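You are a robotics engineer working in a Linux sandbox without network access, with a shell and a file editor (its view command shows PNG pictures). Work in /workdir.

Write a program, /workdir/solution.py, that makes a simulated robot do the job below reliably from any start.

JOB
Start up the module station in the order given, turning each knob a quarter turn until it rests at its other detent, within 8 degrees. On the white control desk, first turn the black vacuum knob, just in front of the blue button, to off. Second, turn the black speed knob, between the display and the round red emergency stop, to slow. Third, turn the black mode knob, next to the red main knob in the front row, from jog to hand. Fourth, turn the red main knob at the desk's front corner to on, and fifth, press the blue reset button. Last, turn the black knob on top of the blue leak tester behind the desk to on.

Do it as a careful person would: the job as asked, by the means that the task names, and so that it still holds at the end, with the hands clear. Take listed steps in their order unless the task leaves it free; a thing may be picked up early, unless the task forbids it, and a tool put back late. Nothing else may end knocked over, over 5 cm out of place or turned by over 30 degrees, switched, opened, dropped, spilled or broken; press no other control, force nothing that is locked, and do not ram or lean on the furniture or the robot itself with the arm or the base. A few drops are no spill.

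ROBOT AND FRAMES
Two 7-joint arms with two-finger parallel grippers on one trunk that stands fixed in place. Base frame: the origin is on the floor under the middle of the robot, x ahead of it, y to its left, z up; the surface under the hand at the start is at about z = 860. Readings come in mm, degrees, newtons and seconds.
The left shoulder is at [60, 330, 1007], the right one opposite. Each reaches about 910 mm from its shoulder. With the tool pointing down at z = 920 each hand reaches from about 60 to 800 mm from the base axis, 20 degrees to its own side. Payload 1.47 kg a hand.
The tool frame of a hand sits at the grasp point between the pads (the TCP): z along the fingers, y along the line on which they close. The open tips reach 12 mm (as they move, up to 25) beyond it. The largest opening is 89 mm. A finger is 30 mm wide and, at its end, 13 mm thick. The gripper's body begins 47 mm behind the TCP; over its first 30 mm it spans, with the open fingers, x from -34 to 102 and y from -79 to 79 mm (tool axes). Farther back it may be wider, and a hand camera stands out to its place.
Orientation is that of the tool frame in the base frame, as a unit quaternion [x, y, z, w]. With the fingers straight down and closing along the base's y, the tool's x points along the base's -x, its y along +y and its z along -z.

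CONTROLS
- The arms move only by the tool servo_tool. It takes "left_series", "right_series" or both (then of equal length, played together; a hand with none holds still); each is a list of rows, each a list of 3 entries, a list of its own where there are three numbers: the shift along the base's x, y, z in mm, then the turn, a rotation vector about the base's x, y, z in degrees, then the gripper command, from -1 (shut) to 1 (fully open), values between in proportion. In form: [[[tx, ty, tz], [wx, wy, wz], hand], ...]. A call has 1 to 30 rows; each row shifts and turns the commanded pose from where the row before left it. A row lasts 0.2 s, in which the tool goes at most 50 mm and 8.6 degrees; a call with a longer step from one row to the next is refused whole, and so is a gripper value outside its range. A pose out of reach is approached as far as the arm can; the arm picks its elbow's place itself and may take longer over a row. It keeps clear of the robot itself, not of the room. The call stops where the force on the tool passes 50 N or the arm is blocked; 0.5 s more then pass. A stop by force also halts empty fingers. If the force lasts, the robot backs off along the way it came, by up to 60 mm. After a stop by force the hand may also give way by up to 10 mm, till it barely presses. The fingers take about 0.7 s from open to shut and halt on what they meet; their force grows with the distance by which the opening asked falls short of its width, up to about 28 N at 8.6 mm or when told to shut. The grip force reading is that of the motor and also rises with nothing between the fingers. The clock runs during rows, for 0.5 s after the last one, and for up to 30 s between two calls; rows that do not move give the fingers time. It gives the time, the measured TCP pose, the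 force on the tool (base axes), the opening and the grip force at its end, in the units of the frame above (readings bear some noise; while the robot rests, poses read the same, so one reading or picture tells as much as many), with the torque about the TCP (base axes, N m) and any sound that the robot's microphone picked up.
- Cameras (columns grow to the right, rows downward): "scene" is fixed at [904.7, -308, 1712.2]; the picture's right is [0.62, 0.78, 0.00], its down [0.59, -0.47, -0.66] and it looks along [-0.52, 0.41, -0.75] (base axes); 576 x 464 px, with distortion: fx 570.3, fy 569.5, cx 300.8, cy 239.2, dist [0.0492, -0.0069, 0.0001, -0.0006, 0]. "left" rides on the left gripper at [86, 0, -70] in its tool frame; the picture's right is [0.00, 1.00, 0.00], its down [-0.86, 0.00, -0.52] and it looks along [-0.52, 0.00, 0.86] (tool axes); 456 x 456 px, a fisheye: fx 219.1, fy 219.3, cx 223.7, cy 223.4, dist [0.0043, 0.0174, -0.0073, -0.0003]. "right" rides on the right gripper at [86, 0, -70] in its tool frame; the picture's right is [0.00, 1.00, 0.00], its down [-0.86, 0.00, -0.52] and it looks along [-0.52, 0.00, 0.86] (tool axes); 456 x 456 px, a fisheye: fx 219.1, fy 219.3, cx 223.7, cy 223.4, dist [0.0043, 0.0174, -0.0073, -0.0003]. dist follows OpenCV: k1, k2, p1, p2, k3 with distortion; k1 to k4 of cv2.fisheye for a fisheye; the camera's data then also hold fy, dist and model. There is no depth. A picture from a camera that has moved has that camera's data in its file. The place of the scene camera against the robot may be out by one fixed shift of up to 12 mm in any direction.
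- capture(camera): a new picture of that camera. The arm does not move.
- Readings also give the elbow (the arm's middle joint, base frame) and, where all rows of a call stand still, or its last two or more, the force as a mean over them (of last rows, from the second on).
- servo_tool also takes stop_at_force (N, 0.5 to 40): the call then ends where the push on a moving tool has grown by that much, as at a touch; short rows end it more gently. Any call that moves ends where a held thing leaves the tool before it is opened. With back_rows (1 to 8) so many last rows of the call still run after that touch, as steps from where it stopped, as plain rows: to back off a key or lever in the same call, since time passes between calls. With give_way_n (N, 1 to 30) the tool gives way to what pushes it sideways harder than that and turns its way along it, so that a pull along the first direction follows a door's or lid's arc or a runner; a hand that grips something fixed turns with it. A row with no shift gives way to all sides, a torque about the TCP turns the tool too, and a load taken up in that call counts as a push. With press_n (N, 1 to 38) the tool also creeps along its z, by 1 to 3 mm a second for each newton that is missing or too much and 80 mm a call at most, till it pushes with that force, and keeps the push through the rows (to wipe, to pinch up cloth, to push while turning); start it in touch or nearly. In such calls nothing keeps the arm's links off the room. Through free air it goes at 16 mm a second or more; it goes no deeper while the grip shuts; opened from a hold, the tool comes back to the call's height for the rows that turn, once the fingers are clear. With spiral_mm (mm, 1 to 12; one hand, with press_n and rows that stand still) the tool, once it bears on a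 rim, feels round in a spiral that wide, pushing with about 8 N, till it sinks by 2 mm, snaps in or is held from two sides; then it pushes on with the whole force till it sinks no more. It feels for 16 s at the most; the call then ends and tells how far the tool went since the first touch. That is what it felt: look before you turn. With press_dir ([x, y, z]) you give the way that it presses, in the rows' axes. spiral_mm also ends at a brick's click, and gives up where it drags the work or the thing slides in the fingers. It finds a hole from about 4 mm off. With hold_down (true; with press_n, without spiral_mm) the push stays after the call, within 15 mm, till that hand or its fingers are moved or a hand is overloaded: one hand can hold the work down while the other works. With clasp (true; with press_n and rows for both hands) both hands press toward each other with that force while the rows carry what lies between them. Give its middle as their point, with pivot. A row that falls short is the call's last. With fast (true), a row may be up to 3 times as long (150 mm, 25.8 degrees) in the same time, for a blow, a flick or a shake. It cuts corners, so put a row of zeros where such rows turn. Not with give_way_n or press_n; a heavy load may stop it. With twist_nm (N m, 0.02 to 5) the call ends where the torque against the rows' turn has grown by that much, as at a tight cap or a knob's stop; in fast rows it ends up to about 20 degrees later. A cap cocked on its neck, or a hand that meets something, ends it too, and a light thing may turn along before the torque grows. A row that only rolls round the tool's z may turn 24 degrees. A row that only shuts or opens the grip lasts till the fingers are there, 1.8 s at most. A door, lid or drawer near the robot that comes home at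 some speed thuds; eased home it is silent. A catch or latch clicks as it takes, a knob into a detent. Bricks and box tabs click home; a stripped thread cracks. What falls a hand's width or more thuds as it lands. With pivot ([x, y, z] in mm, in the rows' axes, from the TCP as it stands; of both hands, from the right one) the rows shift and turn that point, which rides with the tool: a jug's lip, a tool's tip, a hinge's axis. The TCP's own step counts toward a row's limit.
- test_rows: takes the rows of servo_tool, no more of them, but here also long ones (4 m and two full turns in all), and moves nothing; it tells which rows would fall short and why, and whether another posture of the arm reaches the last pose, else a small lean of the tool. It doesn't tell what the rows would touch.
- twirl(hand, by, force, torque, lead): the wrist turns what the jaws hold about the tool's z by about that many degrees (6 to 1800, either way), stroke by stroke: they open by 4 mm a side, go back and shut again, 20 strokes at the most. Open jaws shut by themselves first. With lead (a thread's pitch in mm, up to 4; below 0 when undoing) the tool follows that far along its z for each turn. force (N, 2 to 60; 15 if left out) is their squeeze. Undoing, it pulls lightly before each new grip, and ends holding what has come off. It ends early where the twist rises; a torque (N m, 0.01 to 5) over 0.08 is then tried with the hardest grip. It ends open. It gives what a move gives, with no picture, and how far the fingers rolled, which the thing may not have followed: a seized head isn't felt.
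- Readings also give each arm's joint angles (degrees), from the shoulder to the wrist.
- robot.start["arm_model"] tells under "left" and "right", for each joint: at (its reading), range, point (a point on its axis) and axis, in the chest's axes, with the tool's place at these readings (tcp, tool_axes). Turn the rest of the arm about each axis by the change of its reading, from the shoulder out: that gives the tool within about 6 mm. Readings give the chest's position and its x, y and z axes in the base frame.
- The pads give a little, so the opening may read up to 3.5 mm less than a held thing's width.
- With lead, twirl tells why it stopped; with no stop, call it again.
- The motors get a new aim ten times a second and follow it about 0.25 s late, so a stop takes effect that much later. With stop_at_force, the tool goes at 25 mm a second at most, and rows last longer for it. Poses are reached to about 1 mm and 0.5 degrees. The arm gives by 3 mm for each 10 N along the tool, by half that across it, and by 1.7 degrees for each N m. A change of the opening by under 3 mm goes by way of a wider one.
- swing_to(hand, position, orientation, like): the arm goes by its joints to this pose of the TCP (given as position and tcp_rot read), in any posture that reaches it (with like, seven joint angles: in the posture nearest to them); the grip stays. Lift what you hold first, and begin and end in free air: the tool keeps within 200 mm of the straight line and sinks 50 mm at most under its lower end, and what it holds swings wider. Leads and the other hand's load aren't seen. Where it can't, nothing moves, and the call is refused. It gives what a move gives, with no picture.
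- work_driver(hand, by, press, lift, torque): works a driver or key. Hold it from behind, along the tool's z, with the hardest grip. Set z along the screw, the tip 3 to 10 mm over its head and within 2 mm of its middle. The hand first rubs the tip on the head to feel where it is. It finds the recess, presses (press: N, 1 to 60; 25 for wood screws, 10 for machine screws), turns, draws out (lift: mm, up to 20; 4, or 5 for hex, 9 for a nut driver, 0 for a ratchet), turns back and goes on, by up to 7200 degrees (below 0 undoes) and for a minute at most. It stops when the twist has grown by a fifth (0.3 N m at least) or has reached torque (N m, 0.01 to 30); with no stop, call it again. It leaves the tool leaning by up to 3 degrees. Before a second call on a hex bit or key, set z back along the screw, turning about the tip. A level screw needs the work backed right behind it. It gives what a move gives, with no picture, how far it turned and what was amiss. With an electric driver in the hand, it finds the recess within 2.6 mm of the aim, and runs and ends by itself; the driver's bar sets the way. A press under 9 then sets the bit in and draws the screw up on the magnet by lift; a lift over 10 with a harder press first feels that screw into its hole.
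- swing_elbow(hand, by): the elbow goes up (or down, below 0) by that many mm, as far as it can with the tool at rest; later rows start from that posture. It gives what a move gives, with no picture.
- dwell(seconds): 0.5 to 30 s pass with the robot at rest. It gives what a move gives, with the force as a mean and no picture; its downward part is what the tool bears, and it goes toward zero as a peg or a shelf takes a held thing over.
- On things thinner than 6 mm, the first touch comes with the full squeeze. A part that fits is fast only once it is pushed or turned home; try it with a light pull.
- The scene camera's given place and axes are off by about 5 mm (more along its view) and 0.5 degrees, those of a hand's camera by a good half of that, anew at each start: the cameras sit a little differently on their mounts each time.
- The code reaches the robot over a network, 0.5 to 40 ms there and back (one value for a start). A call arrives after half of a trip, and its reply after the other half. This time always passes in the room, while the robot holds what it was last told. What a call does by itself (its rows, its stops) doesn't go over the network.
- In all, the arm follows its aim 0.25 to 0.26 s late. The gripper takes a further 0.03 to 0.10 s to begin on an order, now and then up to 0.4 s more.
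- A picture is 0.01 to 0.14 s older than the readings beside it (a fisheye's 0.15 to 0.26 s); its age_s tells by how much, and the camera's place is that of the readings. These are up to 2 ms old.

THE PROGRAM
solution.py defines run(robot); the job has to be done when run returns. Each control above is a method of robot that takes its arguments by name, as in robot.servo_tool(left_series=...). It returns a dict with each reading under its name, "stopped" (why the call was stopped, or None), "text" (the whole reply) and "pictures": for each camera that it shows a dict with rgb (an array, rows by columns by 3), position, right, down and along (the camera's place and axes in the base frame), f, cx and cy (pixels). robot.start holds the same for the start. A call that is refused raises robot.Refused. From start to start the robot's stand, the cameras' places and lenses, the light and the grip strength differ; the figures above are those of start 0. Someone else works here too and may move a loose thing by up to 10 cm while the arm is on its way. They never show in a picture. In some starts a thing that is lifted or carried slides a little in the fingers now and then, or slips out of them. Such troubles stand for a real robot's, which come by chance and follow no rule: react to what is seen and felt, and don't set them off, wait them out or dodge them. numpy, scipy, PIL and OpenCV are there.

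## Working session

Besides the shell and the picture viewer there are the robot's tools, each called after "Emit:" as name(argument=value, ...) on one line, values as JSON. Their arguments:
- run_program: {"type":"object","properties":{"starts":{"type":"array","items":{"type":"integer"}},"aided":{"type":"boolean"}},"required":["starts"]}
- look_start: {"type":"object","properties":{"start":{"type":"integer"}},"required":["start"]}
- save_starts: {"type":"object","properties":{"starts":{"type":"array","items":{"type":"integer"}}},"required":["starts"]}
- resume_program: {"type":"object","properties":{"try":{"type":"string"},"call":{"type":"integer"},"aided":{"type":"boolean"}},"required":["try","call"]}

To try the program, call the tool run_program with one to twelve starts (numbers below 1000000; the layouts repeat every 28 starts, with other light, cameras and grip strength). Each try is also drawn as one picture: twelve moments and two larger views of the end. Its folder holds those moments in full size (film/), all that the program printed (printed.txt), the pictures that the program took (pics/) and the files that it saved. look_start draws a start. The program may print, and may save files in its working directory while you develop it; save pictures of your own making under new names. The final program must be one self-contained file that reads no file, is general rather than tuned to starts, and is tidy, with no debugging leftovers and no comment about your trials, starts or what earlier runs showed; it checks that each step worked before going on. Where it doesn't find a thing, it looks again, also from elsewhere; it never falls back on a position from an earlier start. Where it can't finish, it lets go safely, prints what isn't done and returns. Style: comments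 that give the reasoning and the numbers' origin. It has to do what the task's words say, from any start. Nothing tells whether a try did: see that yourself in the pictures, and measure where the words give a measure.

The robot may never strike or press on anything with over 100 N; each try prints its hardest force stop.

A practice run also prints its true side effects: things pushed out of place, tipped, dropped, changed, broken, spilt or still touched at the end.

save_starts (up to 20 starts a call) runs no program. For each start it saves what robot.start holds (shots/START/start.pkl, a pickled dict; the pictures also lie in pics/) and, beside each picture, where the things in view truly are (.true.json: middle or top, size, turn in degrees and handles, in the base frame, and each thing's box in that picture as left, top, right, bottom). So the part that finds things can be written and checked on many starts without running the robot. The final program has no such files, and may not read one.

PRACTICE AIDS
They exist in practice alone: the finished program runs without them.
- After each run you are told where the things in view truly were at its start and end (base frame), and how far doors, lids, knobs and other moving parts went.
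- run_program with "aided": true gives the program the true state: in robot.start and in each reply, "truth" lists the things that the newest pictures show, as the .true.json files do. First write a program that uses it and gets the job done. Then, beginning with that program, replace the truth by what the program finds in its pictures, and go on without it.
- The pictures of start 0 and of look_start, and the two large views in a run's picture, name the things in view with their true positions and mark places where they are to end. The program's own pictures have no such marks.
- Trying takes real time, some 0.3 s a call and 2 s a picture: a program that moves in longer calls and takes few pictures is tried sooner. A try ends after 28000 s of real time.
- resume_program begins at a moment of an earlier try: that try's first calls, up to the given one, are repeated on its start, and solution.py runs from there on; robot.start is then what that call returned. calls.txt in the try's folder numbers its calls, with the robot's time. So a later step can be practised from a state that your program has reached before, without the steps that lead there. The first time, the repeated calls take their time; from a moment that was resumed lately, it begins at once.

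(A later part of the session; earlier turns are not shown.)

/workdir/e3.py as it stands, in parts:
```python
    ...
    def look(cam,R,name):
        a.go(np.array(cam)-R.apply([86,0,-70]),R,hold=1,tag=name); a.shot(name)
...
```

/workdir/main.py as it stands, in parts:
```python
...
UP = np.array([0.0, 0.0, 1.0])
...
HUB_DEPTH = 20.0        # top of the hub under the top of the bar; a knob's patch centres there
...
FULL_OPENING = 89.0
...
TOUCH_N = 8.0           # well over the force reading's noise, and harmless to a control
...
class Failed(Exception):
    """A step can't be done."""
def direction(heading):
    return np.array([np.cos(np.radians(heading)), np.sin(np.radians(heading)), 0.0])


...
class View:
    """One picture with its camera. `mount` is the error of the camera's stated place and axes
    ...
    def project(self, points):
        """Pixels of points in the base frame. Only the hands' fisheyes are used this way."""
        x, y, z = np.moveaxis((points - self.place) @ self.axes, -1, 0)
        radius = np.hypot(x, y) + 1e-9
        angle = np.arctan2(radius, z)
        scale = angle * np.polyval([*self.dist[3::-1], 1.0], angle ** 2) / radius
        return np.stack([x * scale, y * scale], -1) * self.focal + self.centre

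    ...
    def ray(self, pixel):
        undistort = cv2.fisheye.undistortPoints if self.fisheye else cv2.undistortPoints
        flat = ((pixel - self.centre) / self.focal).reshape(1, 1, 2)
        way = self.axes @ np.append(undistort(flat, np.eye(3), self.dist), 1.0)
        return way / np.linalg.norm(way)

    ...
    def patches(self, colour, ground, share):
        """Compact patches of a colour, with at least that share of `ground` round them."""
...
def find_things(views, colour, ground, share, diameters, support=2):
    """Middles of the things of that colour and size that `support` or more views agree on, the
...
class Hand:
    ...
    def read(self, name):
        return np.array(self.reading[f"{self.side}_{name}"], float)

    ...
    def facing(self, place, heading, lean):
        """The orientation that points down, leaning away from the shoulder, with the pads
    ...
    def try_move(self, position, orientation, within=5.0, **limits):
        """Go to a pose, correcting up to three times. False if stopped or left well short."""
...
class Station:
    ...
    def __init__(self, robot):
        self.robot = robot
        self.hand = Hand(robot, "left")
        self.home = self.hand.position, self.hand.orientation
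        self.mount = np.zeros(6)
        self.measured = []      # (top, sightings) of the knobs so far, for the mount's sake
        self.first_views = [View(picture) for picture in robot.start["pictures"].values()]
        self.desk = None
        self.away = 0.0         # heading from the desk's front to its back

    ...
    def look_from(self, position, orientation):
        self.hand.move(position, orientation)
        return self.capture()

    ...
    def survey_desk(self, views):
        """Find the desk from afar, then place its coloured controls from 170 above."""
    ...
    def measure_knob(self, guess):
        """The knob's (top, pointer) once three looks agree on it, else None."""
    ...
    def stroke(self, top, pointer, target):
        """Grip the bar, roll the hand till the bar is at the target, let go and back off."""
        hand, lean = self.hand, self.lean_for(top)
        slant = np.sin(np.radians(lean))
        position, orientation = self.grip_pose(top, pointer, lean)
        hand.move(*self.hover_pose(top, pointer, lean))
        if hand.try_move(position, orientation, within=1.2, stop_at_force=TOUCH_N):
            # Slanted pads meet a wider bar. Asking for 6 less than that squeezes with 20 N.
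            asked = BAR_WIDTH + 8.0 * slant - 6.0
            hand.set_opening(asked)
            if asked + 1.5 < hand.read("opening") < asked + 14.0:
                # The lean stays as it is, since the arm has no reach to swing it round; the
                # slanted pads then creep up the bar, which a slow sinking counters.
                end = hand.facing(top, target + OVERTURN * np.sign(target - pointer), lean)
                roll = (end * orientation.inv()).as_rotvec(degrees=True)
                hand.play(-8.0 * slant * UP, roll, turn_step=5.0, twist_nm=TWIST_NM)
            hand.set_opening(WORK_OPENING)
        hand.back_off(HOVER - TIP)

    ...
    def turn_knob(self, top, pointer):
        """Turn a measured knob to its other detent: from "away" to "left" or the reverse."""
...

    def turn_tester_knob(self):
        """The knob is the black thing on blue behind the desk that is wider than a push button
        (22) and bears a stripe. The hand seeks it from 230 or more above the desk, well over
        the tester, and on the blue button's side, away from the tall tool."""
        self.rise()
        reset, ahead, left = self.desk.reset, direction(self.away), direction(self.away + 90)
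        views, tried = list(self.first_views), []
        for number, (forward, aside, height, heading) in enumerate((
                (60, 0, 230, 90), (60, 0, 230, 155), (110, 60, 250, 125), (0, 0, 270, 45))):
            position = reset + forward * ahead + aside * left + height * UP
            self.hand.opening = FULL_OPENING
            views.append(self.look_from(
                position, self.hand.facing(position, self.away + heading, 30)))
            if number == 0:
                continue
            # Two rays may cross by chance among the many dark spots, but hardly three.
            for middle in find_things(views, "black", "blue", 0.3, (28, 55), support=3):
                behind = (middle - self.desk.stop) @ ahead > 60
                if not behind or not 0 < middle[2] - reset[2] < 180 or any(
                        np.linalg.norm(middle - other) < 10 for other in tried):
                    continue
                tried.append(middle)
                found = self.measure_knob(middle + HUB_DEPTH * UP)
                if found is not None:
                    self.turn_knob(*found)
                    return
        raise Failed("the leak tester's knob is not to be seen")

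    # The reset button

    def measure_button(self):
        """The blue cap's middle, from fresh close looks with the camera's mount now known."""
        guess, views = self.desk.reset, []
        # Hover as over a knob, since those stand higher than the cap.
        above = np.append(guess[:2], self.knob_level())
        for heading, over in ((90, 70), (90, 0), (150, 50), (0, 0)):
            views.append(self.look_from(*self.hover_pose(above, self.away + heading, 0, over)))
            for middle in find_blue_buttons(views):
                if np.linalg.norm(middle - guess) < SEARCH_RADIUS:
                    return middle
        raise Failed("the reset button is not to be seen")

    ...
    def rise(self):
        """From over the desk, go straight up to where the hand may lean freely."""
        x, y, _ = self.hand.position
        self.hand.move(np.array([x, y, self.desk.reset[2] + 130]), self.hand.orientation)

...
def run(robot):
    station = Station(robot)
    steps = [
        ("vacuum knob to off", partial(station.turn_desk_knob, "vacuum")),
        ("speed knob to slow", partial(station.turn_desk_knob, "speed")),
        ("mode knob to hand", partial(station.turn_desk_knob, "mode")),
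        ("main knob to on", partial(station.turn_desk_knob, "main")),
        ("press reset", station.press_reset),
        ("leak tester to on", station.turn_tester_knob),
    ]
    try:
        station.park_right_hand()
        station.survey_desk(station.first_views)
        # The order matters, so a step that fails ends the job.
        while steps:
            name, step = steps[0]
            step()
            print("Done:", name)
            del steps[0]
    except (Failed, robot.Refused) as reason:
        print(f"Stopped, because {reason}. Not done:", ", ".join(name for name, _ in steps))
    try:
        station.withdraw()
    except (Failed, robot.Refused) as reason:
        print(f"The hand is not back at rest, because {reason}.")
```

```bash
cd /workdir && sed -n '100,146p' runs/008_start100/log.txt | cut -c1-250; for s in 110 11; do echo; grep -A32 "'black'" runs/008_start$s/log.txt | cut -c1-200 | grep -v "^ *# read" | head -16; done
```

```text
117.5 l 4 [ 0.   0.  64.2] [0. 0. 0.] -> [545.2, 150.2, 1049.4] F [-1.0, 0.1, -0.4] Tz 0.01 op 0.0 q4,7 [94.5, -66.4]  
119.0 l 5 [64.2  0.7 97.7] [ -9. -28.  -2.] -> [609.4, 153.5, 1146.2] F [-0.2, -0.2, -0.1] Tz 0.01 op 89.0 q4,7 [102.2, -71.6]  
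121.6 l 10 [-0.  -2.6  0.9] [-32.  10.  58.] -> [611.1, 148.7, 1146.1] F [-0.4, -0.1, -0.6] Tz -0.01 op 89.0 q4,7 [101.9, -4.6]  
   # find_things (5, 'black', [[795.0, 110.0, 999.0]])
124.6 l 6 [113.6  -8.6 -67.4] [ 5.  5. -4.] -> [724.2, 141.7, 1077.1] F [0.2, 1.2, -0.4] Tz -0.01 op 29.4 q4,7 [74.8, -11.1]  
   # read_knob ([794.6, 109.8, 1019.3], ([782.9, 110.0, 1019.3], 91.4))
127.0 l 9 [42.4 25.6  1.6] [ 24.  -7. -55.] -> [764.3, 166.3, 1081.8] F [-1.3, -0.5, 0.5] Tz 0.0 op 29.4 q4,7 [60.0, -72.5]  
   # read_knob ([794.6, 109.8, 1019.3], ([787.7, 113.5, 1019.3], 91.2))
   # adjust ([1.2, 3.4, -0.72, -0.18, 0.32, -0.23], [780.5, 110.3, 1038.5], [0.1, 0.1])
128.8 l 3 [ -8.1 -48.6  16.6] [ 1.  1. -1.] -> [757.0, 116.2, 1097.8] F [0.3, -0.8, 0.4] Tz 0.05 op 29.4 q4,7 [48.7, -69.4]  
   # read_knob ([780.5, 110.3, 1038.5], ([779.2, 107.8, 1038.5], 90.1))
   # adjust ([1.61, 3.12, -1.67, -0.35, 0.14, -0.08], [781.2, 110.3, 1034.7], [0.4, 1.3, 0.6])
   # measure_knob ([781.2, 110.3, 1034.7], 91.2)
130.1 l 2 [-0.1  1.5 -3.3] [-0. -0.  0.] -> [757.0, 119.5, 1094.0] F [0.0, 0.0, -0.4] Tz -0.05 op 29.4 q4,7 [50.7, -69.6]  
132.8 l 3 [ 16.8  -6.9 -45.3] [-0. -0.  0.] -> [771.1, 111.4, 1048.8] F [0.0, -0.6, 1.3] Tz 0.0 op 29.4 q4,7 [53.7, -68.9]  
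133.8 l 2 [ 2.7  1.2 -0.1] [-0. -0.  0.] -> [771.6, 111.3, 1048.8] F [-1.4, 1.1, 0.4] Tz 0.0 op 30.0 q4,7 [51.8, -69.2]  stopped in row 2 (left hand): the force on the tool changed by as much
135.1 l 4 [-15.    4.6  37.9] [0. 0. 0.] -> [759.0, 116.1, 1085.8] F [-0.4, -0.3, -0.2] Tz 0.04 op 29.8 q4,7 [50.2, -69.5]  
   # stroke (23, 91.2, 1.2)
138.1 l 12 [-2.1  1.6  8.7] [ 32. -10. -80.] -> [755.5, 117.8, 1094.8] F [-0.4, 0.5, -0.1] Tz 0.0 op 29.8 q4,7 [51.0, -153.3]  
   # read_knob ([781.2, 110.3, 1034.7], ([784.0, 110.7, 1034.7], 90.5))
141.3 l 13 [-1.3 49.9 -0.3] [-33.  10.  82.] -> [753.3, 168.1, 1095.4] F [0.4, 0.3, -0.1] Tz 0.01 op 29.8 q4,7 [60.0, -72.0]  
   # read_knob ([781.2, 110.3, 1034.7], ([781.8, 110.1, 1034.7], 90.8))
143.7 l 9 [-41.  -27.7  -0.9] [-23.   7.  55.] -> [713.0, 139.6, 1094.6] F [0.2, -0.4, -0.8] Tz -0.01 op 29.8 q4,7 [73.1, -10.6]  
   # read_knob ([781.2, 110.3, 1034.7], ([780.8, 109.7, 1034.7], 90.9))
144.8 l 2 [-0.7  0.8 -0.1] [ 0. -0.  0.] -> [712.8, 140.8, 1094.8] F [0.8, 0.2, -0.7] Tz 0.01 op 29.8 q4,7 [73.4, -10.8]  
   # read_knob ([781.2, 110.3, 1034.7], ([781.4, 110.4, 1034.7], 90.1))
147.2 l 9 [41.4 26.9 -0.3] [ 23.  -7. -56.] -> [754.1, 168.4, 1093.9] F [-0.7, -0.5, -0.2] Tz 0.02 op 29.8 q4,7 [59.6, -72.1]  
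   # read_knob ([781.2, 110.3, 1034.7], ([781.2, 109.9, 1034.7], 89.8))
   # adjust ([1.63, 3.36, -1.82, -0.29, 0.14, -0.03], [781.7, 110.3, 1033.2], [0.2, 0.2])
149.0 l 3 [  3.3 -50.7  -0.9] [ 1. -0. -3.] -> [757.7, 115.8, 1092.1] F [0.0, -0.7, 0.7] Tz 0.01 op 29.8 q4,7 [50.9, -70.7]  
   # read_knob ([781.7, 110.3, 1033.2], ([782.1, 113.0, 1033.2], 90.3))
   # adjust ([1.55, 2.42, -0.39, -0.51, 0.17, -0.12], [780.6, 110.3, 1036.8], [0.5, 0.8, 0.4])
   # measure_knob ([780.6, 110.3, 1036.8], 90.1)
150.5 l 2 [-1.4  1.9  4.5] [0. 0. 0.] -> [755.5, 119.3, 1097.5] F [-0.7, 0.2, -0.3] Tz 0.02 op 29.8 q4,7 [50.2, -70.5]  
153.2 l 3 [ 17.7  -6.7 -46.8] [-0. -0.  0.] -> [772.5, 113.8, 1052.0] F [-0.2, 0.6, -1.1] Tz 0.01 op 29.8 q4,7 [52.4, -70.2]  
154.1 l 2 [ 0.7 -1.2 -1.3] [-0. -0.  0.] -> [773.9, 112.3, 1050.6] F [-0.2, 0.6, -0.1] Tz 0.06 op 29.8 q4,7 [51.7, -70.1]  
155.4 l 2 [0. 0. 0.] [0. 0. 0.] -> [772.9, 112.1, 1050.3] F [-2.5, 0.4, -0.4] Tz -0.01 op 13.0 q4,7 [51.4, -70.1]  
159.7 l 19 [ 0.   0.  -3.1] [ 33. -10. -82.] -> [771.5, 111.9, 1053.2] F [-8.7, 3.6, 7.6] Tz 0.03 op 10.2 q4,7 [51.8, -154.8] click 
161.2 l 2 [0. 0. 0.] [0. 0. 0.] -> [771.5, 112.0, 1053.1] F [-0.5, 0.4, -0.7] Tz 0.01 op 29.9 q4,7 [52.1, -154.8]  
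162.6 l 4 [-15.3   4.6  37.8] [0. 0. 0.] -> [758.4, 114.4, 1084.7] F [1.5, -0.7, 0.3] Tz 0.03 op 29.9 q4,7 [51.5, -155.0]  
   # stroke (23, 90.1, 1.2)
163.5 l 2 [-2.1  3.3 11.9] [-1.  0.  2.] -> [756.8, 117.9, 1095.4] F [-0.3, -0.1, 0.6] Tz -0.03 op 29.9 q4,7 [50.4, -153.1]  
   # read_knob ([780.6, 110.3, 1036.8], ([781.8, 110.3, 1036.8], 0.7))
164.9 l 4 [-15.    4.8  36.8] [0. 0. 0.] -> [741.6, 124.0, 1132.5] F [0.4, -0.2, -0.5] Tz 0.0 op 29.9 q4,7 [47.7, -153.7]  
169.2 l 18 [-459.7   28.1  149.9] [ 8. 22. -3.] -> [282.3, 149.0, 1284.4] F [0.8, 0.2, -0.6] Tz -0.01 op 29.9 q4,7 [81.6, -155.9]  

   # find_things (5, 'black', [[784.0, 62.0, 1014.0]])
124.3 l 6 [106.8  -9.8 -57.5] [ 5.  3. -5.] -> [712.5, 94.3, 1091.3] F [-0.5, 0.7, 0.2] Tz 0.04 op 29.4 q4,7 [74.6, -10.5]  
126.8 l 9 [42.  27.8  1.5] [ 25.  -9. -55.] -> [754.9, 123.0, 1095.5] F [0.7, -0.9, 0.1] Tz -0.02 op 30.1 q4,7 [60.7, -73.7]  
   # adjust ([-1.56, -2.14, 1.52, 0.07, 0.04, -0.12], [780.2, 60.4, 1041.9], [0.4, 0.4])
128.5 l 3 [ -1.4 -52.6   4.8] [ 1. -0. -2.] -> [753.9, 69.6, 1100.7] F [0.1, 1.1, -0.1] Tz 0.04 op 29.5 q4,7 [49.4, -71.1]  
   # adjust ([-1.29, -1.6, 0.32, 0.16, -0.07, 0.1], [782.0, 60.0, 1033.8], [0.5, 2.7, 0.6])
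   # measure_knob ([782.0, 60.0, 1033.8], 89.9)
130.0 l 2 [ 1.4  0.3 -8.5] [ 0. -0. -0.] -> [755.1, 70.4, 1091.7] F [-0.8, 0.1, 0.0] Tz 0.0 op 29.8 q4,7 [52.5, -71.7]  
132.6 l 3 [ 18.7  -7.4 -44. ] [0. 0. 0.] -> [773.3, 62.9, 1050.5] F [-1.4, 0.5, 2.3] Tz 0.0 op 29.8 q4,7 [51.8, -70.9]  
133.6 l 2 [ 0.5  0.1 -2.8] [-0.  0. -0.] -> [773.2, 63.0, 1050.2] F [-3.8, 2.1, 6.3] Tz 0.02 op 30.4 q4,7 [50.9, -71.5]  
134.5 l 2 [ 0.6  0.  -2.5] [ 0. -0.  0.] -> [773.0, 63.0, 1049.9] F [-5.0, 1.2, 7.7] Tz 0.0 op 30.6 q4,7 [51.2, -71.5]  
135.4 l 2 [ 0.8  0.  -2.2] [0. 0. 0.] -> [772.4, 62.9, 1048.8] F [-7.2, 2.1, 9.6] Tz 0.03 op 31.1 q4,7 [51.0, -70.9]  
137.1 l 2 [0. 0. 0.] [0. 0. 0.] -> [772.2, 63.7, 1049.9] F [-8.3, 3.1, 11.0] Tz 0.03 op 13.8 q4,7 [51.1, -71.0]  
141.4 l 19 [ 0.   0.  -3.5] [ 36. -14. -80.] -> [773.0, 62.5, 1049.7] F [-6.6, 1.8, 13.3] Tz 0.07 op 11.3 q4,7 [52.2, -154.4] click 
143.0 l 2 [0. 0. 0.] [0. 0. 0.] -> [773.2, 62.8, 1048.8] F [0.1, -0.6, -0.3] Tz 0.0 op 29.9 q4,7 [52.2, -154.1]  
144.3 l 4 [-17.2   5.9  36.7] [0. 0. 0.] -> [758.6, 69.7, 1071.3] F [0.2, 0.1, 1.3] Tz 0.0 op 29.9 q4,7 [55.9, -154.9]  

   # find_things (5, 'black', [[783.0, 60.0, 1014.0], [732.0, 368.0, 816.0]])
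127.2 l 6 [104.   -8.1 -61. ] [ 5.  2. -5.] -> [711.9, 91.8, 1090.8] F [0.2, 0.1, -0.4] Tz 0.02 op 30.4 q4,7 [74.6, -13.5]  
129.6 l 9 [42.  28.   1.3] [ 25.  -9. -55.] -> [753.2, 118.9, 1094.0] F [-0.6, -0.9, -0.8] Tz 0.01 op 30.4 q4,7 [60.2, -75.6]  
   # adjust ([1.0, 1.07, 1.72, -0.03, 0.31, -0.04], [781.3, 60.5, 1035.9], [0.2, 0.2])
131.2 l 3 [  1.4 -48.4   0.3] [ 1. -1. -2.] -> [754.3, 71.1, 1095.8] F [-0.3, 0.0, -0.5] Tz 0.03 op 30.4 q4,7 [51.5, -73.0]  
   # adjust ([0.97, 1.1, 1.64, -0.02, 0.32, -0.05], [781.3, 60.5, 1035.8], [0.2, 0.2, 0.1])
   # measure_knob ([781.3, 60.5, 1035.8], 90.3)
132.6 l 2 [ 0.3 -0.6 -1.5] [-0.  0. -0.] -> [754.6, 70.8, 1094.0] F [0.2, -0.1, 0.0] Tz 0.01 op 30.4 q4,7 [51.7, -73.6]  
135.2 l 3 [ 18.5  -7.2 -44.2] [ 0. -0.  0.] -> [774.0, 63.9, 1050.5] F [0.5, 1.6, 1.9] Tz 0.01 op 30.4 q4,7 [51.0, -72.9]  
136.5 l 2 [0. 0. 0.] [0. 0. 0.] -> [771.7, 63.5, 1051.0] F [-3.0, 0.1, 3.4] Tz 0.02 op 13.6 q4,7 [51.1, -73.0]  
140.8 l 19 [ 0.   0.  -3.5] [ 36. -14. -80.] -> [771.9, 63.2, 1054.8] F [-6.9, 3.3, 11.4] Tz 0.04 op 10.7 q4,7 [51.3, -156.9] click 
142.4 l 2 [0. 0. 0.] [0. 0. 0.] -> [771.9, 63.2, 1054.8] F [-0.6, 1.1, -0.5] Tz 0.01 op 30.5 q4,7 [51.0, -156.9]  
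143.7 l 4 [-16.9   6.3  36.8] [0. 0. 0.] -> [757.2, 70.4, 1081.4] F [-0.4, -0.2, 0.3] Tz 0.02 op 30.5 q4,7 [53.6, -157.1]  
   # stroke (26, 90.3, 0.3)
144.7 l 2 [-2.6  0.1 12.9] [-1.  0.  3.] -> [754.0, 70.4, 1093.5] F [0.2, 0.9, -0.5] Tz -0.01 op 30.5 q4,7 [52.5, -154.3]  
146.1 l 4 [-16.6   6.1  35.9] [0. 0. 0.] -> [737.4, 75.7, 1132.7] F [-0.2, -0.1, -0.3] Tz 0.01 op 30.5 q4,7 [50.4, -154.4]  
```

```bash
cd /workdir && ls runs/008_start100/pics | head -8; ls runs/008_start100/pics | wc -l; cat runs/008_start100/pics/$(ls runs/008_start100/pics | grep json | tail -1)
```

```text
000_left.json
000_left.png
000_right.json
000_right.png
000_scene.json
000_scene.png
004_left.json
004_left.png
70
{"position": [651.0, 120.3, 1127.3], "right": [-0.0192, 0.9905, -0.1357], "down": [0.5988, 0.12, 0.7918], "along": [0.8007, -0.066, -0.5955], "f": 219.1, "cx": 223.7, "cy": 223.4, "fy": 219.3, "dist": [0.0043, 0.0174, -0.0073, -0.0003], "model": "fisheye", "age_s": 0.21}
```

```bash
cd /workdir && cat > t7.py <<'E'
from main import *
import glob,json,ast,sys
from PIL import Image
def load(f):
    p=json.load(open(f)); p['rgb']=np.array(Image.open(f[:-4]+'png').convert('RGB')); return p
if __name__=='__main__':
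  tiles=[]
  for d in sorted(glob.glob(sys.argv[1])):
    L=open(d+'/log.txt').read().splitlines()
    ib=[i for i,l in enumerate(L) if 'measure_button' in l][0]
    mount=np.array(ast.literal_eval([l for l in L[:ib] if '# adjust' in l][-1].split('adjust')[1].strip())[0])
    dy=round((ast.literal_eval(L[ib].split('measure_button')[1].strip())[1]-50)/50)*50
    pics=[load(f) for f in sorted(glob.glob(d+'/pics/*_left.json'))[1:]]
    far=[View(p,mount) for p in pics if p['position'][2]>1205 and p['position'][0]>540]
    K=np.array([780,10+dy,1018.])
    out=[]
    for v in far:
        ps=v.patches('black','blue',0.0); o=K-v.place
        p=max(ps,key=lambda p:p.ray@o)
        sh=max([s for s in np.arange(0,1,.05) if any(np.allclose(q.ray,p.ray) for q in v.patches('black','blue',s))])
        out.append('miss %.1f dia %.0f share %.2f n=%d'%(np.linalg.norm(o-(o@p.ray)*p.ray),p.angle*(o@p.ray),sh,len(v.patches('black','blue',.3))))
        u=v.project(K).astype(int); c=v.colours; m=np.zeros((456,456,3),np.uint8); m[c['black']]=(40,90,40); m[c['blue']]=(0,80,255)
        tiles.append(np.vstack([cv2.resize(x[u[1]-35:u[1]+35,u[0]-35:u[0]+35].astype(np.uint8),None,fx=1.4,fy=1.4) for x in (v.rgb,m)]))
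    print(d[-9:],out,[(p-K).round().tolist() for p in find_things(far,'black','blue',.3,(28,55))])
  cv2.imwrite('v/a.png',np.hstack(tiles[:18])[...,::-1])
E
python t7.py 'runs/00[78]_*'
```

```text
7_start56 ['miss 4.2 dia 37 share 0.65 n=4', 'miss 3.1 dia 35 share 0.65 n=6'] [[0.0, -3.0, -5.0], [-66.0, 262.0, -133.0]]
08_start0 ['miss 1.6 dia 38 share 0.70 n=4', 'miss 1.3 dia 33 share 0.65 n=6'] [[-1.0, -0.0, -1.0], [-72.0, 255.0, -119.0]]
_start100 ['miss 1.0 dia 38 share 0.70 n=5', 'miss 1.3 dia 34 share 0.65 n=5'] [[-1.0, -0.0, -1.0], [-70.0, 256.0, -122.0]]
_start106 ['miss 3.1 dia 37 share 0.65 n=4', 'miss 0.1 dia 32 share 0.60 n=5'] [[3.0, -2.0, -5.0], [-65.0, 263.0, -134.0]]
8_start11 ['miss 2.3 dia 37 share 0.70 n=6', 'miss 2.7 dia 35 share 0.65 n=6'] [[-3.0, -1.0, -0.0], [-69.0, 258.0, -127.0]]
_start110 ['miss 0.7 dia 37 share 0.70 n=4', 'miss 1.6 dia 32 share 0.60 n=7'] [[-2.0, -0.0, 1.0], [-68.0, 257.0, -123.0]]
8_start15 ['miss 1.9 dia 37 share 0.65 n=4', 'miss 0.7 dia 33 share 0.60 n=6'] [[0.0, 0.0, -2.0], [-67.0, 268.0, -139.0]]
08_start2 ['miss 1.4 dia 37 share 0.65 n=4', 'miss 1.3 dia 32 share 0.60 n=5'] [[-1.0, -1.0, -1.0], [-71.0, 257.0, -125.0]]
8_start25 ['miss 4.4 dia 36 share 0.65 n=4', 'miss 2.4 dia 32 share 0.60 n=4'] [[-0.0, -0.0, -6.0], [-70.0, 259.0, -128.0]]
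```

View /workdir/v/a.png

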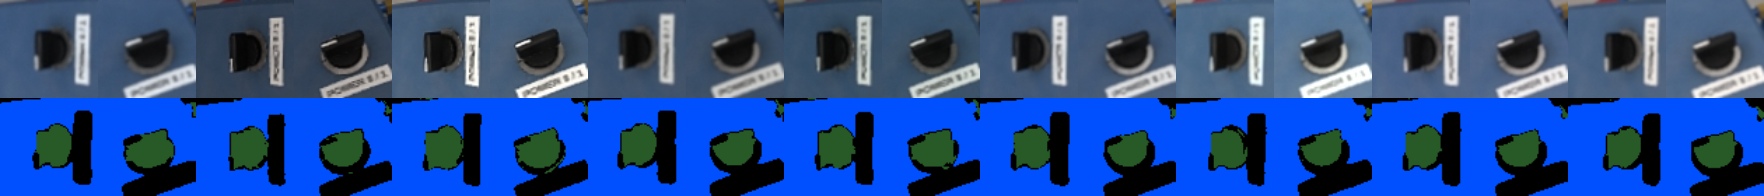

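```bash
cd /workdir && python - <<'E'
s=open('main.py').read()
def rep(a,b):
    global s
    assert s.count(a)==1,(s.count(a),a)
    s=s.replace(a,b)
a=s.index('    def turn_tester_knob'); b=s.index('    # The reset button\n')
s=s[:a]+'''    def turn_tester_knob(self):
        """The knob is the black thing on blue behind the desk that is wider than a push button
        (22) and bears a stripe. The hand seeks it from 230 or more above the desk, well over
        the tester, and on the blue button's side, away from the tall tool. Only its own camera
        is used, whose mount is known by now."""
        self.rise()
        self.hand.opening = FULL_OPENING
        reset, ahead, left = self.desk.reset, direction(self.away), direction(self.away + 90)
        views, tried = [], []
        for forward, aside, height, heading in (
                (60, 0, 230, 90), (60, 0, 230, 155), (120, 0, 230, 140), (110, 60, 250, 110),
                (0, 0, 270, 45)):
            position = reset + forward * ahead + aside * left + height * UP
            views.append(self.look_from(
                position, self.hand.facing(position, self.away + heading, 30)))
            # Two rays may cross by chance among the many dark spots, but hardly three.
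            for middle in find_things(views, "black", "blue", 0.3, (27, 55), support=3):
                behind = (middle - self.desk.stop) @ ahead > 60
                in_reach = 0 < middle[2] - reset[2] < 180
                new = all(np.linalg.norm(middle - other) > 10 for other in tried)
                if behind and in_reach and new:
                    tried.append(middle)
                    found = self.measure_knob(middle + HUB_DEPTH * UP)
                    if found is not None:
                        self.turn_knob(*found)
                        return
        raise Failed("the leak tester's knob is not to be seen")

'''+s[b:]
rep('''        if hand.try_move(position, orientation, within=1.2, stop_at_force=TOUCH_N):
            # Slanted''','''        hand.try_move(position, orientation, within=1.2, stop_at_force=TOUCH_N)
        # A touch in the last 4 is a low fingertip on the hub, with the pads beside the bar
        # already. An earlier one is a finger on top of the bar, which calls for a new look.
        if np.linalg.norm(hand.position - position) < 4.0:
            # Slanted''')
rep('''        self.first_views = [View(picture) for picture in robot.start["pictures"].values()]
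''','')
rep('''        station.survey_desk(station.first_views)
''','''        station.survey_desk([View(picture) for picture in robot.start["pictures"].values()])
''')
open('main.py','w').write(s)
E
cat main.py dev.py > solution.py; python -c "import solution"; awk 'length>100' main.py
```

```text
(no output)
```

Emit:
run_program(starts=[100,110,3,19,119,111])

```text
start 100: the program ran to its end; ended at 145 s after 98 calls; force stops 0; side effects: none; picture: runs/009_start100/film.png
truly, at the start (base frame, mm): vacuum switch middle [465.0, 146.0, 927.0], turned to 90.0 degrees (shut 0.0, open 90.0); speed switch middle [600.0, 94.0, 927.0], turned to 90.0 degrees (shut 0.0, open 90.0); mode switch middle [465.0, 81.0, 927.0], turned to 0.0 degrees (shut 0.0, open 90.0); main switch middle [465.0, 16.0, 927.0], turned to 0.0 degrees (shut 0.0, open 90.0); reset button middle [547.0, 150.0, 923.0], slid to -0.0 (shut 0.0, open 4.0); leak tester switch middle [780.0, 110.0, 1022.0], turned to 0.0 degrees (shut 0.0, open 90.0); battery pack middle [682.0, -110.0, 1124.0], turned -90.0 degrees; knurled nut middle [510.0, -175.0, 901.0], turned -90.0 degrees; emergency stop button middle [588.0, 21.0, 944.0], slid to 0.0 (shut 0.0, open 8.0); cordless nutrunner middle [680.0, -110.0, 986.0], turned -90.0 degrees; swing across button middle [465.0, 205.0, 923.0], slid to -0.0 (shut 0.0, open 4.0); swing square button middle [535.0, 205.0, 923.0], slid to -0.0 (shut 0.0, open 4.0); lower button middle [465.0, 260.0, 923.0], slid to -0.0 (shut 0.0, open 4.0); raise button middle [535.0, 260.0, 923.0], slid to -0.0 (shut 0.0, open 4.0); jog right button middle [498.0, 314.0, 923.0], slid to -0.0 (shut 0.0, open 4.0)
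truly, at the end (base frame, mm): vacuum switch middle [465.0, 146.0, 927.0], turned to -0.0 degrees (shut 0.0, open 90.0); speed switch middle [600.0, 94.0, 927.0], turned to -0.0 degrees (shut 0.0, open 90.0); mode switch middle [465.0, 81.0, 927.0], turned to 90.0 degrees (shut 0.0, open 90.0); main switch middle [465.0, 16.0, 927.0], turned to 90.0 degrees (shut 0.0, open 90.0); reset button middle [547.0, 150.0, 923.0], slid to -0.0 (shut 0.0, open 4.0); leak tester switch middle [780.0, 110.0, 1022.0], turned to 90.0 degrees (shut 0.0, open 90.0); swing across button middle [465.0, 205.0, 923.0], slid to -0.0 (shut 0.0, open 4.0); lower button middle [465.0, 260.0, 923.0], slid to -0.0 (shut 0.0, open 4.0); knurled nut middle [510.0, -175.0, 901.0], turned -90.0 degrees; swing square button middle [535.0, 205.0, 923.0], slid to -0.0 (shut 0.0, open 4.0); teal pack release button middle [680.0, -133.0, 1125.0], turned to -0.0 degrees (shut 0.0, open 8.0)
truly, parts that move: vacuum switch turns from 0 (shut) to 90 (open) degrees: 90 at the start, -0 to 90 on the way, -0 at the end; speed switch turns from 0 (shut) to 90 (open) degrees: 90 at the start, -0 to 90 on the way, -0 at the end; mode switch turns from 0 (shut) to 90 (open) degrees: 0 at the start, 0 to 90 on the way, 90 at the end; main switch turns from 0 (shut) to 90 (open) degrees: 0 at the start, 0 to 90 on the way, 90 at the end; reset button slides from 0 (shut) to 4 (open) mm: -0 at the start, -0 to 4 on the way, -0 at the end; leak tester switch turns from 0 (shut) to 90 (open) degrees: 0 at the start, 0 to 90 on the way, 90 at the end; emergency stop button slides from 0 (shut) to 8 (open) mm: 0 at the start, 0 to 0 on the way, 0 at the end; swing across button slides from 0 (shut) to 4 (open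) mm: -0 at the start, -0 to -0 on the way, -0 at the end
Done: vacuum knob to off
Done: speed knob to slow
Done: mode knob to hand
Done: main knob to on
Done: press reset
Done: leak tester to on

start 110: the program ran to its end; ended at 147 s after 98 calls; force stops 0; side effects: none; picture: runs/009_start110/film.png
truly, at the start (base frame, mm): vacuum switch middle [465.0, 96.0, 927.0], turned to 90.0 degrees (shut 0.0, open 90.0); speed switch middle [600.0, 44.0, 927.0], turned to 90.0 degrees (shut 0.0, open 90.0); mode switch middle [465.0, 31.0, 927.0], turned to 0.0 degrees (shut 0.0, open 90.0); main switch middle [465.0, -34.0, 927.0], turned to 0.0 degrees (shut 0.0, open 90.0); reset button middle [547.0, 100.0, 923.0], slid to -0.0 (shut 0.0, open 4.0); leak tester switch middle [780.0, 60.0, 1022.0], turned to 0.0 degrees (shut 0.0, open 90.0); swing across button middle [465.0, 155.0, 923.0], slid to -0.0 (shut 0.0, open 4.0); lower button middle [465.0, 210.0, 923.0], slid to -0.0 (shut 0.0, open 4.0); jog right button middle [498.0, 264.0, 923.0], slid to -0.0 (shut 0.0, open 4.0); jog front button middle [465.0, 317.0, 923.0], slid to -0.0 (shut 0.0, open 4.0); swing square button middle [535.0, 155.0, 923.0], slid to -0.0 (shut 0.0, open 4.0); raise button middle [535.0, 210.0, 923.0], slid to -0.0 (shut 0.0, open 4.0); jog back button middle [535.0, 317.0, 923.0], slid to -0.0 (shut 0.0, open 4.0); jog left button middle [498.0, 370.0, 923.0], slid to -0.0 (shut 0.0, open 4.0); battery pack middle [682.0, -160.0, 1124.0], turned -90.0 degrees; emergency stop button middle [588.0, -29.0, 944.0], slid to 0.0 (shut 0.0, open 8.0)
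truly, at the end (base frame, mm): vacuum switch middle [465.0, 96.0, 927.0], turned to -0.0 degrees (shut 0.0, open 90.0); speed switch middle [600.0, 44.0, 927.0], turned to -0.0 degrees (shut 0.0, open 90.0); mode switch middle [465.0, 31.0, 927.0], turned to 90.0 degrees (shut 0.0, open 90.0); main switch middle [465.0, -34.0, 927.0], turned to 90.0 degrees (shut 0.0, open 90.0); reset button middle [547.0, 100.0, 923.0], slid to -0.0 (shut 0.0, open 4.0); leak tester switch middle [780.0, 60.0, 1022.0], turned to 90.0 degrees (shut 0.0, open 90.0); swing across button middle [465.0, 155.0, 923.0], slid to -0.0 (shut 0.0, open 4.0); lower button middle [465.0, 210.0, 923.0], slid to -0.0 (shut 0.0, open 4.0); jog right button middle [498.0, 264.0, 923.0], slid to -0.0 (shut 0.0, open 4.0); swing square button middle [535.0, 155.0, 923.0], slid to -0.0 (shut 0.0, open 4.0); jog front button middle [465.0, 317.0, 923.0], slid to -0.0 (shut 0.0, open 4.0); raise button middle [535.0, 210.0, 923.0], slid to -0.0 (shut 0.0, open 4.0); jog back button middle [535.0, 317.0, 923.0], slid to -0.0 (shut 0.0, open 4.0); jog left button middle [498.0, 370.0, 923.0], slid to -0.0 (shut 0.0, open 4.0); teal pack release button middle [680.0, -183.0, 1125.0], turned to -0.0 degrees (shut 0.0, open 8.0); emergency stop button middle [588.0, -29.0, 944.0], slid to 0.0 (shut 0.0, open 8.0)
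truly, parts that move: vacuum switch turns from 0 (shut) to 90 (open) degrees: 90 at the start, -0 to 90 on the way, -0 at the end; speed switch turns from 0 (shut) to 90 (open) degrees: 90 at the start, -0 to 90 on the way, -0 at the end; mode switch turns from 0 (shut) to 90 (open) degrees: 0 at the start, 0 to 90 on the way, 90 at the end; main switch turns from 0 (shut) to 90 (open) degrees: 0 at the start, 0 to 90 on the way, 90 at the end; reset button slides from 0 (shut) to 4 (open) mm: -0 at the start, -0 to 4 on the way, -0 at the end; leak tester switch turns from 0 (shut) to 90 (open) degrees: 0 at the start, 0 to 90 on the way, 90 at the end; swing across button slides from 0 (shut) to 4 (open) mm: -0 at the start, -0 to -0 on the way, -0 at the end; lower button slides from 0 (shut) to 4 (open) mm: -0 at the start, -0 to -0 on the way, -0 at the end
Done: vacuum knob to off
Done: speed knob to slow
Done: mode knob to hand
Done: main knob to on
Done: press reset
Done: leak tester to on

start 3: the program ran to its end; ended at 144 s after 99 calls; force stops 0; side effects: none; picture: runs/009_start3/film.png
truly, at the start (base frame, mm): vacuum switch middle [465.0, 46.0, 927.0], turned to 90.0 degrees (shut 0.0, open 90.0); speed switch middle [600.0, -6.0, 927.0], turned to 90.0 degrees (shut 0.0, open 90.0); mode switch middle [465.0, -19.0, 927.0], turned to 0.0 degrees (shut 0.0, open 90.0); main switch middle [465.0, -84.0, 927.0], turned to 0.0 degrees (shut 0.0, open 90.0); reset button middle [547.0, 50.0, 923.0], slid to -0.0 (shut 0.0, open 4.0); leak tester switch middle [780.0, 10.0, 1022.0], turned to 0.0 degrees (shut 0.0, open 90.0); swing across button middle [465.0, 105.0, 923.0], slid to -0.0 (shut 0.0, open 4.0); lower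 button middle [465.0, 160.0, 923.0], slid to -0.0 (shut 0.0, open 4.0); battery pack middle [682.0, -210.0, 1124.0], turned -90.0 degrees; teal pack release button middle [680.0, -233.0, 1125.0], turned to -0.0 degrees (shut 0.0, open 8.0); jog right button middle [498.0, 214.0, 923.0], slid to -0.0 (shut 0.0, open 4.0); emergency stop button middle [588.0, -79.0, 944.0], slid to 0.0 (shut 0.0, open 8.0); swing square button middle [535.0, 105.0, 923.0], slid to -0.0 (shut 0.0, open 4.0); jog front button middle [465.0, 267.0, 923.0], slid to -0.0 (shut 0.0, open 4.0); raise button middle [535.0, 160.0, 923.0], slid to -0.0 (shut 0.0, open 4.0); knurled nut middle [510.0, -275.0, 901.0], turned -90.0 degrees
truly, at the end (base frame, mm): vacuum switch middle [465.0, 46.0, 927.0], turned to -0.0 degrees (shut 0.0, open 90.0); speed switch middle [600.0, -6.0, 927.0], turned to -0.0 degrees (shut 0.0, open 90.0); mode switch middle [465.0, -19.0, 927.0], turned to 90.0 degrees (shut 0.0, open 90.0); main switch middle [465.0, -84.0, 927.0], turned to 90.0 degrees (shut 0.0, open 90.0); reset button middle [547.0, 50.0, 923.0], slid to -0.0 (shut 0.0, open 4.0); leak tester switch middle [780.0, 10.0, 1022.0], turned to 90.0 degrees (shut 0.0, open 90.0); swing across button middle [465.0, 105.0, 923.0], slid to -0.0 (shut 0.0, open 4.0); lower button middle [465.0, 160.0, 923.0], slid to -0.0 (shut 0.0, open 4.0); jog right button middle [498.0, 214.0, 923.0], slid to -0.0 (shut 0.0, open 4.0); jog front button middle [465.0, 267.0, 923.0], slid to -0.0 (shut 0.0, open 4.0); swing square button middle [535.0, 105.0, 923.0], slid to -0.0 (shut 0.0, open 4.0); raise button middle [535.0, 160.0, 923.0], slid to -0.0 (shut 0.0, open 4.0); jog back button middle [535.0,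 267.0, 923.0], slid to -0.0 (shut 0.0, open 4.0); jog left button middle [498.0, 320.0, 923.0], slid to -0.0 (shut 0.0, open 4.0); teal pack release button middle [680.0, -233.0, 1125.0], turned to -0.0 degrees (shut 0.0, open 8.0); knurled nut middle [510.0, -275.0, 901.0], turned -90.0 degrees
truly, parts that move: vacuum switch turns from 0 (shut) to 90 (open) degrees: 90 at the start, -0 to 90 on the way, -0 at the end; speed switch turns from 0 (shut) to 90 (open) degrees: 90 at the start, -0 to 90 on the way, -0 at the end; mode switch turns from 0 (shut) to 90 (open) degrees: 0 at the start, 0 to 90 on the way, 90 at the end; main switch turns from 0 (shut) to 90 (open) degrees: 0 at the start, 0 to 90 on the way, 90 at the end; reset button slides from 0 (shut) to 4 (open) mm: -0 at the start, -0 to 4 on the way, -0 at the end; leak tester switch turns from 0 (shut) to 90 (open) degrees: 0 at the start, 0 to 90 on the way, 90 at the end; swing across button slides from 0 (shut) to 4 (open) mm: -0 at the start, -0 to -0 on the way, -0 at the end; lower button slides from 0 (shut) to 4 (open) mm: -0 at the start, -0 to -0 on the way, -0 at the end
Done: vacuum knob to off
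Done: speed knob to slow
Done: mode knob to hand
Done: main knob to on
Done: press reset
Done: leak tester to on

start 19: the program ran to its end; ended at 142 s after 93 calls; force stops 0; side effects: none; picture: runs/009_start19/film.png
truly, at the start (base frame, mm): vacuum switch middle [465.0, 96.0, 927.0], turned to 90.0 degrees (shut 0.0, open 90.0); speed switch middle [600.0, 44.0, 927.0], turned to 90.0 degrees (shut 0.0, open 90.0); mode switch middle [465.0, 31.0, 927.0], turned to 0.0 degrees (shut 0.0, open 90.0); main switch middle [465.0, -34.0, 927.0], turned to 0.0 degrees (shut 0.0, open 90.0); reset button middle [547.0, 100.0, 923.0], slid to -0.0 (shut 0.0, open 4.0); leak tester switch middle [780.0, 60.0, 1022.0], turned to 0.0 degrees (shut 0.0, open 90.0); battery pack middle [682.0, -160.0, 1124.0], turned -90.0 degrees; swing across button middle [465.0, 155.0, 923.0], slid to -0.0 (shut 0.0, open 4.0); lower button middle [465.0, 210.0, 923.0], slid to -0.0 (shut 0.0, open 4.0); knurled nut middle [510.0, -225.0, 901.0], turned -90.0 degrees; emergency stop button middle [588.0, -29.0, 944.0], slid to 0.0 (shut 0.0, open 8.0); cordless nutrunner middle [680.0, -160.0, 986.0], turned -90.0 degrees; jog right button middle [498.0, 264.0, 923.0], slid to -0.0 (shut 0.0, open 4.0); swing square button middle [535.0, 155.0, 923.0], slid to -0.0 (shut 0.0, open 4.0); raise button middle [535.0, 210.0, 923.0], slid to -0.0 (shut 0.0, open 4.0); jog front button middle [465.0, 317.0, 923.0], slid to -0.0 (shut 0.0, open 4.0)
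truly, at the end (base frame, mm): vacuum switch middle [465.0, 96.0, 927.0], turned to -0.0 degrees (shut 0.0, open 90.0); speed switch middle [600.0, 44.0, 927.0], turned to -0.0 degrees (shut 0.0, open 90.0); mode switch middle [465.0, 31.0, 927.0], turned to 90.0 degrees (shut 0.0, open 90.0); main switch middle [465.0, -34.0, 927.0], turned to 90.0 degrees (shut 0.0, open 90.0); reset button middle [547.0, 100.0, 923.0], slid to -0.0 (shut 0.0, open 4.0); leak tester switch middle [780.0, 60.0, 1022.0], turned to 90.0 degrees (shut 0.0, open 90.0); swing across button middle [465.0, 155.0, 923.0], slid to -0.0 (shut 0.0, open 4.0); lower button middle [465.0, 210.0, 923.0], slid to -0.0 (shut 0.0, open 4.0); jog right button middle [498.0, 264.0, 923.0], slid to -0.0 (shut 0.0, open 4.0); swing square button middle [535.0, 155.0, 923.0], slid to -0.0 (shut 0.0, open 4.0); raise button middle [535.0, 210.0, 923.0], slid to -0.0 (shut 0.0, open 4.0); jog front button middle [465.0, 317.0, 923.0], slid to -0.0 (shut 0.0, open 4.0); jog back button middle [535.0, 317.0, 923.0], slid to -0.0 (shut 0.0, open 4.0); jog left button middle [498.0, 370.0, 923.0], slid to -0.0 (shut 0.0, open 4.0); knurled nut middle [510.0, -225.0, 901.0], turned -90.0 degrees; teal pack release button middle [680.0, -183.0, 1125.0], turned to -0.0 degrees (shut 0.0, open 8.0)
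truly, parts that move: vacuum switch turns from 0 (shut) to 90 (open) degrees: 90 at the start, -0 to 90 on the way, -0 at the end; speed switch turns from 0 (shut) to 90 (open) degrees: 90 at the start, -0 to 90 on the way, -0 at the end; mode switch turns from 0 (shut) to 90 (open) degrees: 0 at the start, 0 to 90 on the way, 90 at the end; main switch turns from 0 (shut) to 90 (open) degrees: 0 at the start, 0 to 90 on the way, 90 at the end; reset button slides from 0 (shut) to 4 (open) mm: -0 at the start, -0 to 4 on the way, -0 at the end; leak tester switch turns from 0 (shut) to 90 (open) degrees: 0 at the start, 0 to 90 on the way, 90 at the end; swing across button slides from 0 (shut) to 4 (open) mm: -0 at the start, -0 to -0 on the way, -0 at the end; lower button slides from 0 (shut) to 4 (open) mm: -0 at the start, -0 to -0 on the way, -0 at the end
Done: vacuum knob to off
Done: speed knob to slow
Done: mode knob to hand
Done: main knob to on
Done: press reset
Done: leak tester to on

start 119: the program ran to its end; ended at 149 s after 103 calls; force stops 0; side effects: none; picture: runs/009_start119/film.png
truly, at the start (base frame, mm): vacuum switch middle [465.0, 96.0, 927.0], turned to 90.0 degrees (shut 0.0, open 90.0); speed switch middle [600.0, 44.0, 927.0], turned to 90.0 degrees (shut 0.0, open 90.0); mode switch middle [465.0, 31.0, 927.0], turned to 0.0 degrees (shut 0.0, open 90.0); main switch middle [465.0, -34.0, 927.0], turned to 0.0 degrees (shut 0.0, open 90.0); reset button middle [547.0, 100.0, 923.0], slid to -0.0 (shut 0.0, open 4.0); leak tester switch middle [780.0, 60.0, 1022.0], turned to 0.0 degrees (shut 0.0, open 90.0); swing across button middle [465.0, 155.0, 923.0], slid to -0.0 (shut 0.0, open 4.0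); lower button middle [465.0, 210.0, 923.0], slid to -0.0 (shut 0.0, open 4.0); battery pack middle [682.0, -160.0, 1124.0], turned -90.0 degrees; swing square button middle [535.0, 155.0, 923.0], slid to -0.0 (shut 0.0, open 4.0); jog right button middle [498.0, 264.0, 923.0], slid to -0.0 (shut 0.0, open 4.0); raise button middle [535.0, 210.0, 923.0], slid to -0.0 (shut 0.0, open 4.0); jog front button middle [465.0, 317.0, 923.0], slid to -0.0 (shut 0.0, open 4.0)
truly, at the end (base frame, mm): vacuum switch middle [465.0, 96.0, 927.0], turned to -0.0 degrees (shut 0.0, open 90.0); speed switch middle [600.0, 44.0, 927.0], turned to -0.0 degrees (shut 0.0, open 90.0); mode switch middle [465.0, 31.0, 927.0], turned to 90.0 degrees (shut 0.0, open 90.0); main switch middle [465.0, -34.0, 927.0], turned to 90.0 degrees (shut 0.0, open 90.0); reset button middle [547.0, 100.0, 923.0], slid to -0.0 (shut 0.0, open 4.0); leak tester switch middle [780.0, 60.0, 1022.0], turned to 90.0 degrees (shut 0.0, open 90.0); swing across button middle [465.0, 155.0, 923.0], slid to -0.0 (shut 0.0, open 4.0); lower button middle [465.0, 210.0, 923.0], slid to -0.0 (shut 0.0, open 4.0); swing square button middle [535.0, 155.0, 923.0], slid to -0.0 (shut 0.0, open 4.0); jog right button middle [498.0, 264.0, 923.0], slid to -0.0 (shut 0.0, open 4.0); raise button middle [535.0, 210.0, 923.0], slid to -0.0 (shut 0.0, open 4.0); jog front button middle [465.0, 317.0, 923.0], slid to -0.0 (shut 0.0, open 4.0); teal pack release button middle [680.0, -183.0, 1125.0], turned to -0.0 degrees (shut 0.0, open 8.0); battery pack middle [682.0, -160.0, 1124.0], turned -90.0 degrees
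truly, parts that move: vacuum switch turns from 0 (shut) to 90 (open) degrees: 90 at the start, -0 to 90 on the way, -0 at the end; speed switch turns from 0 (shut) to 90 (open) degrees: 90 at the start, -0 to 90 on the way, -0 at the end; mode switch turns from 0 (shut) to 90 (open) degrees: 0 at the start, 0 to 90 on the way, 90 at the end; main switch turns from 0 (shut) to 90 (open) degrees: 0 at the start, 0 to 90 on the way, 90 at the end; reset button slides from 0 (shut) to 4 (open) mm: -0 at the start, -0 to 4 on the way, -0 at the end; leak tester switch turns from 0 (shut) to 90 (open) degrees: 0 at the start, 0 to 90 on the way, 90 at the end; swing across button slides from 0 (shut) to 4 (open) mm: -0 at the start, -0 to -0 on the way, -0 at the end; lower button slides from 0 (shut) to 4 (open) mm: -0 at the start, -0 to -0 on the way, -0 at the end
Done: vacuum knob to off
Done: speed knob to slow
Done: mode knob to hand
Done: main knob to on
Done: press reset
Done: leak tester to on

start 111: the program ran to its end; ended at 142 s after 96 calls; force stops 0; side effects: none; picture: runs/009_start111/film.png
truly, at the start (base frame, mm): vacuum switch middle [465.0, 96.0, 927.0], turned to 90.0 degrees (shut 0.0, open 90.0); speed switch middle [600.0, 44.0, 927.0], turned to 90.0 degrees (shut 0.0, open 90.0); mode switch middle [465.0, 31.0, 927.0], turned to 0.0 degrees (shut 0.0, open 90.0); main switch middle [465.0, -34.0, 927.0], turned to 0.0 degrees (shut 0.0, open 90.0); reset button middle [547.0, 100.0, 923.0], slid to -0.0 (shut 0.0, open 4.0); leak tester switch middle [780.0, 60.0, 1022.0], turned to 0.0 degrees (shut 0.0, open 90.0); lower button middle [465.0, 210.0, 923.0], slid to -0.0 (shut 0.0, open 4.0); swing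 across button middle [465.0, 155.0, 923.0], slid to -0.0 (shut 0.0, open 4.0); jog right button middle [498.0, 264.0, 923.0], slid to -0.0 (shut 0.0, open 4.0); jog front button middle [465.0, 317.0, 923.0], slid to -0.0 (shut 0.0, open 4.0); raise button middle [535.0, 210.0, 923.0], slid to -0.0 (shut 0.0, open 4.0); swing square button middle [535.0, 155.0, 923.0], slid to -0.0 (shut 0.0, open 4.0); jog back button middle [535.0, 317.0, 923.0], slid to -0.0 (shut 0.0, open 4.0); jog left button middle [498.0, 370.0, 923.0], slid to -0.0 (shut 0.0, open 4.0); battery pack middle [682.0, -160.0, 1124.0], turned -90.0 degrees; teal pack release button middle [680.0, -183.0, 1125.0], turned to -0.0 degrees (shut 0.0, open 8.0)
truly, at the end (base frame, mm): vacuum switch middle [465.0, 96.0, 927.0], turned to -0.0 degrees (shut 0.0, open 90.0); speed switch middle [600.0, 44.0, 927.0], turned to -0.0 degrees (shut 0.0, open 90.0); mode switch middle [465.0, 31.0, 927.0], turned to 90.0 degrees (shut 0.0, open 90.0); main switch middle [465.0, -34.0, 927.0], turned to 90.0 degrees (shut 0.0, open 90.0); reset button middle [547.0, 100.0, 923.0], slid to -0.0 (shut 0.0, open 4.0); leak tester switch middle [780.0, 60.0, 1022.0], turned to 90.0 degrees (shut 0.0, open 90.0); lower button middle [465.0, 210.0, 923.0], slid to -0.0 (shut 0.0, open 4.0); swing across button middle [465.0, 155.0, 923.0], slid to -0.0 (shut 0.0, open 4.0); jog right button middle [498.0, 264.0, 923.0], slid to -0.0 (shut 0.0, open 4.0); jog front button middle [465.0, 317.0, 923.0], slid to -0.0 (shut 0.0, open 4.0); raise button middle [535.0, 210.0, 923.0], slid to -0.0 (shut 0.0, open 4.0); swing square button middle [535.0, 155.0, 923.0], slid to -0.0 (shut 0.0, open 4.0); jog back button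 middle [535.0, 317.0, 923.0], slid to -0.0 (shut 0.0, open 4.0); jog left button middle [498.0, 370.0, 923.0], slid to -0.0 (shut 0.0, open 4.0); knurled nut middle [510.0, -225.0, 901.0], turned -90.0 degrees; emergency stop button middle [588.0, -29.0, 944.0], slid to 0.0 (shut 0.0, open 8.0)
truly, parts that move: vacuum switch turns from 0 (shut) to 90 (open) degrees: 90 at the start, -0 to 90 on the way, -0 at the end; speed switch turns from 0 (shut) to 90 (open) degrees: 90 at the start, -0 to 90 on the way, -0 at the end; mode switch turns from 0 (shut) to 90 (open) degrees: 0 at the start, 0 to 90 on the way, 90 at the end; main switch turns from 0 (shut) to 90 (open) degrees: 0 at the start, 0 to 90 on the way, 90 at the end; reset button slides from 0 (shut) to 4 (open) mm: -0 at the start, -0 to 4 on the way, -0 at the end; leak tester switch turns from 0 (shut) to 90 (open) degrees: 0 at the start, 0 to 90 on the way, 90 at the end; lower button slides from 0 (shut) to 4 (open) mm: -0 at the start, -0 to -0 on the way, -0 at the end; swing across button slides from 0 (shut) to 4 (open) mm: -0 at the start, -0 to -0 on the way, -0 at the end
Done: vacuum knob to off
Done: speed knob to slow
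Done: mode knob to hand
Done: main knob to on
Done: press reset
Done: leak tester to on
```

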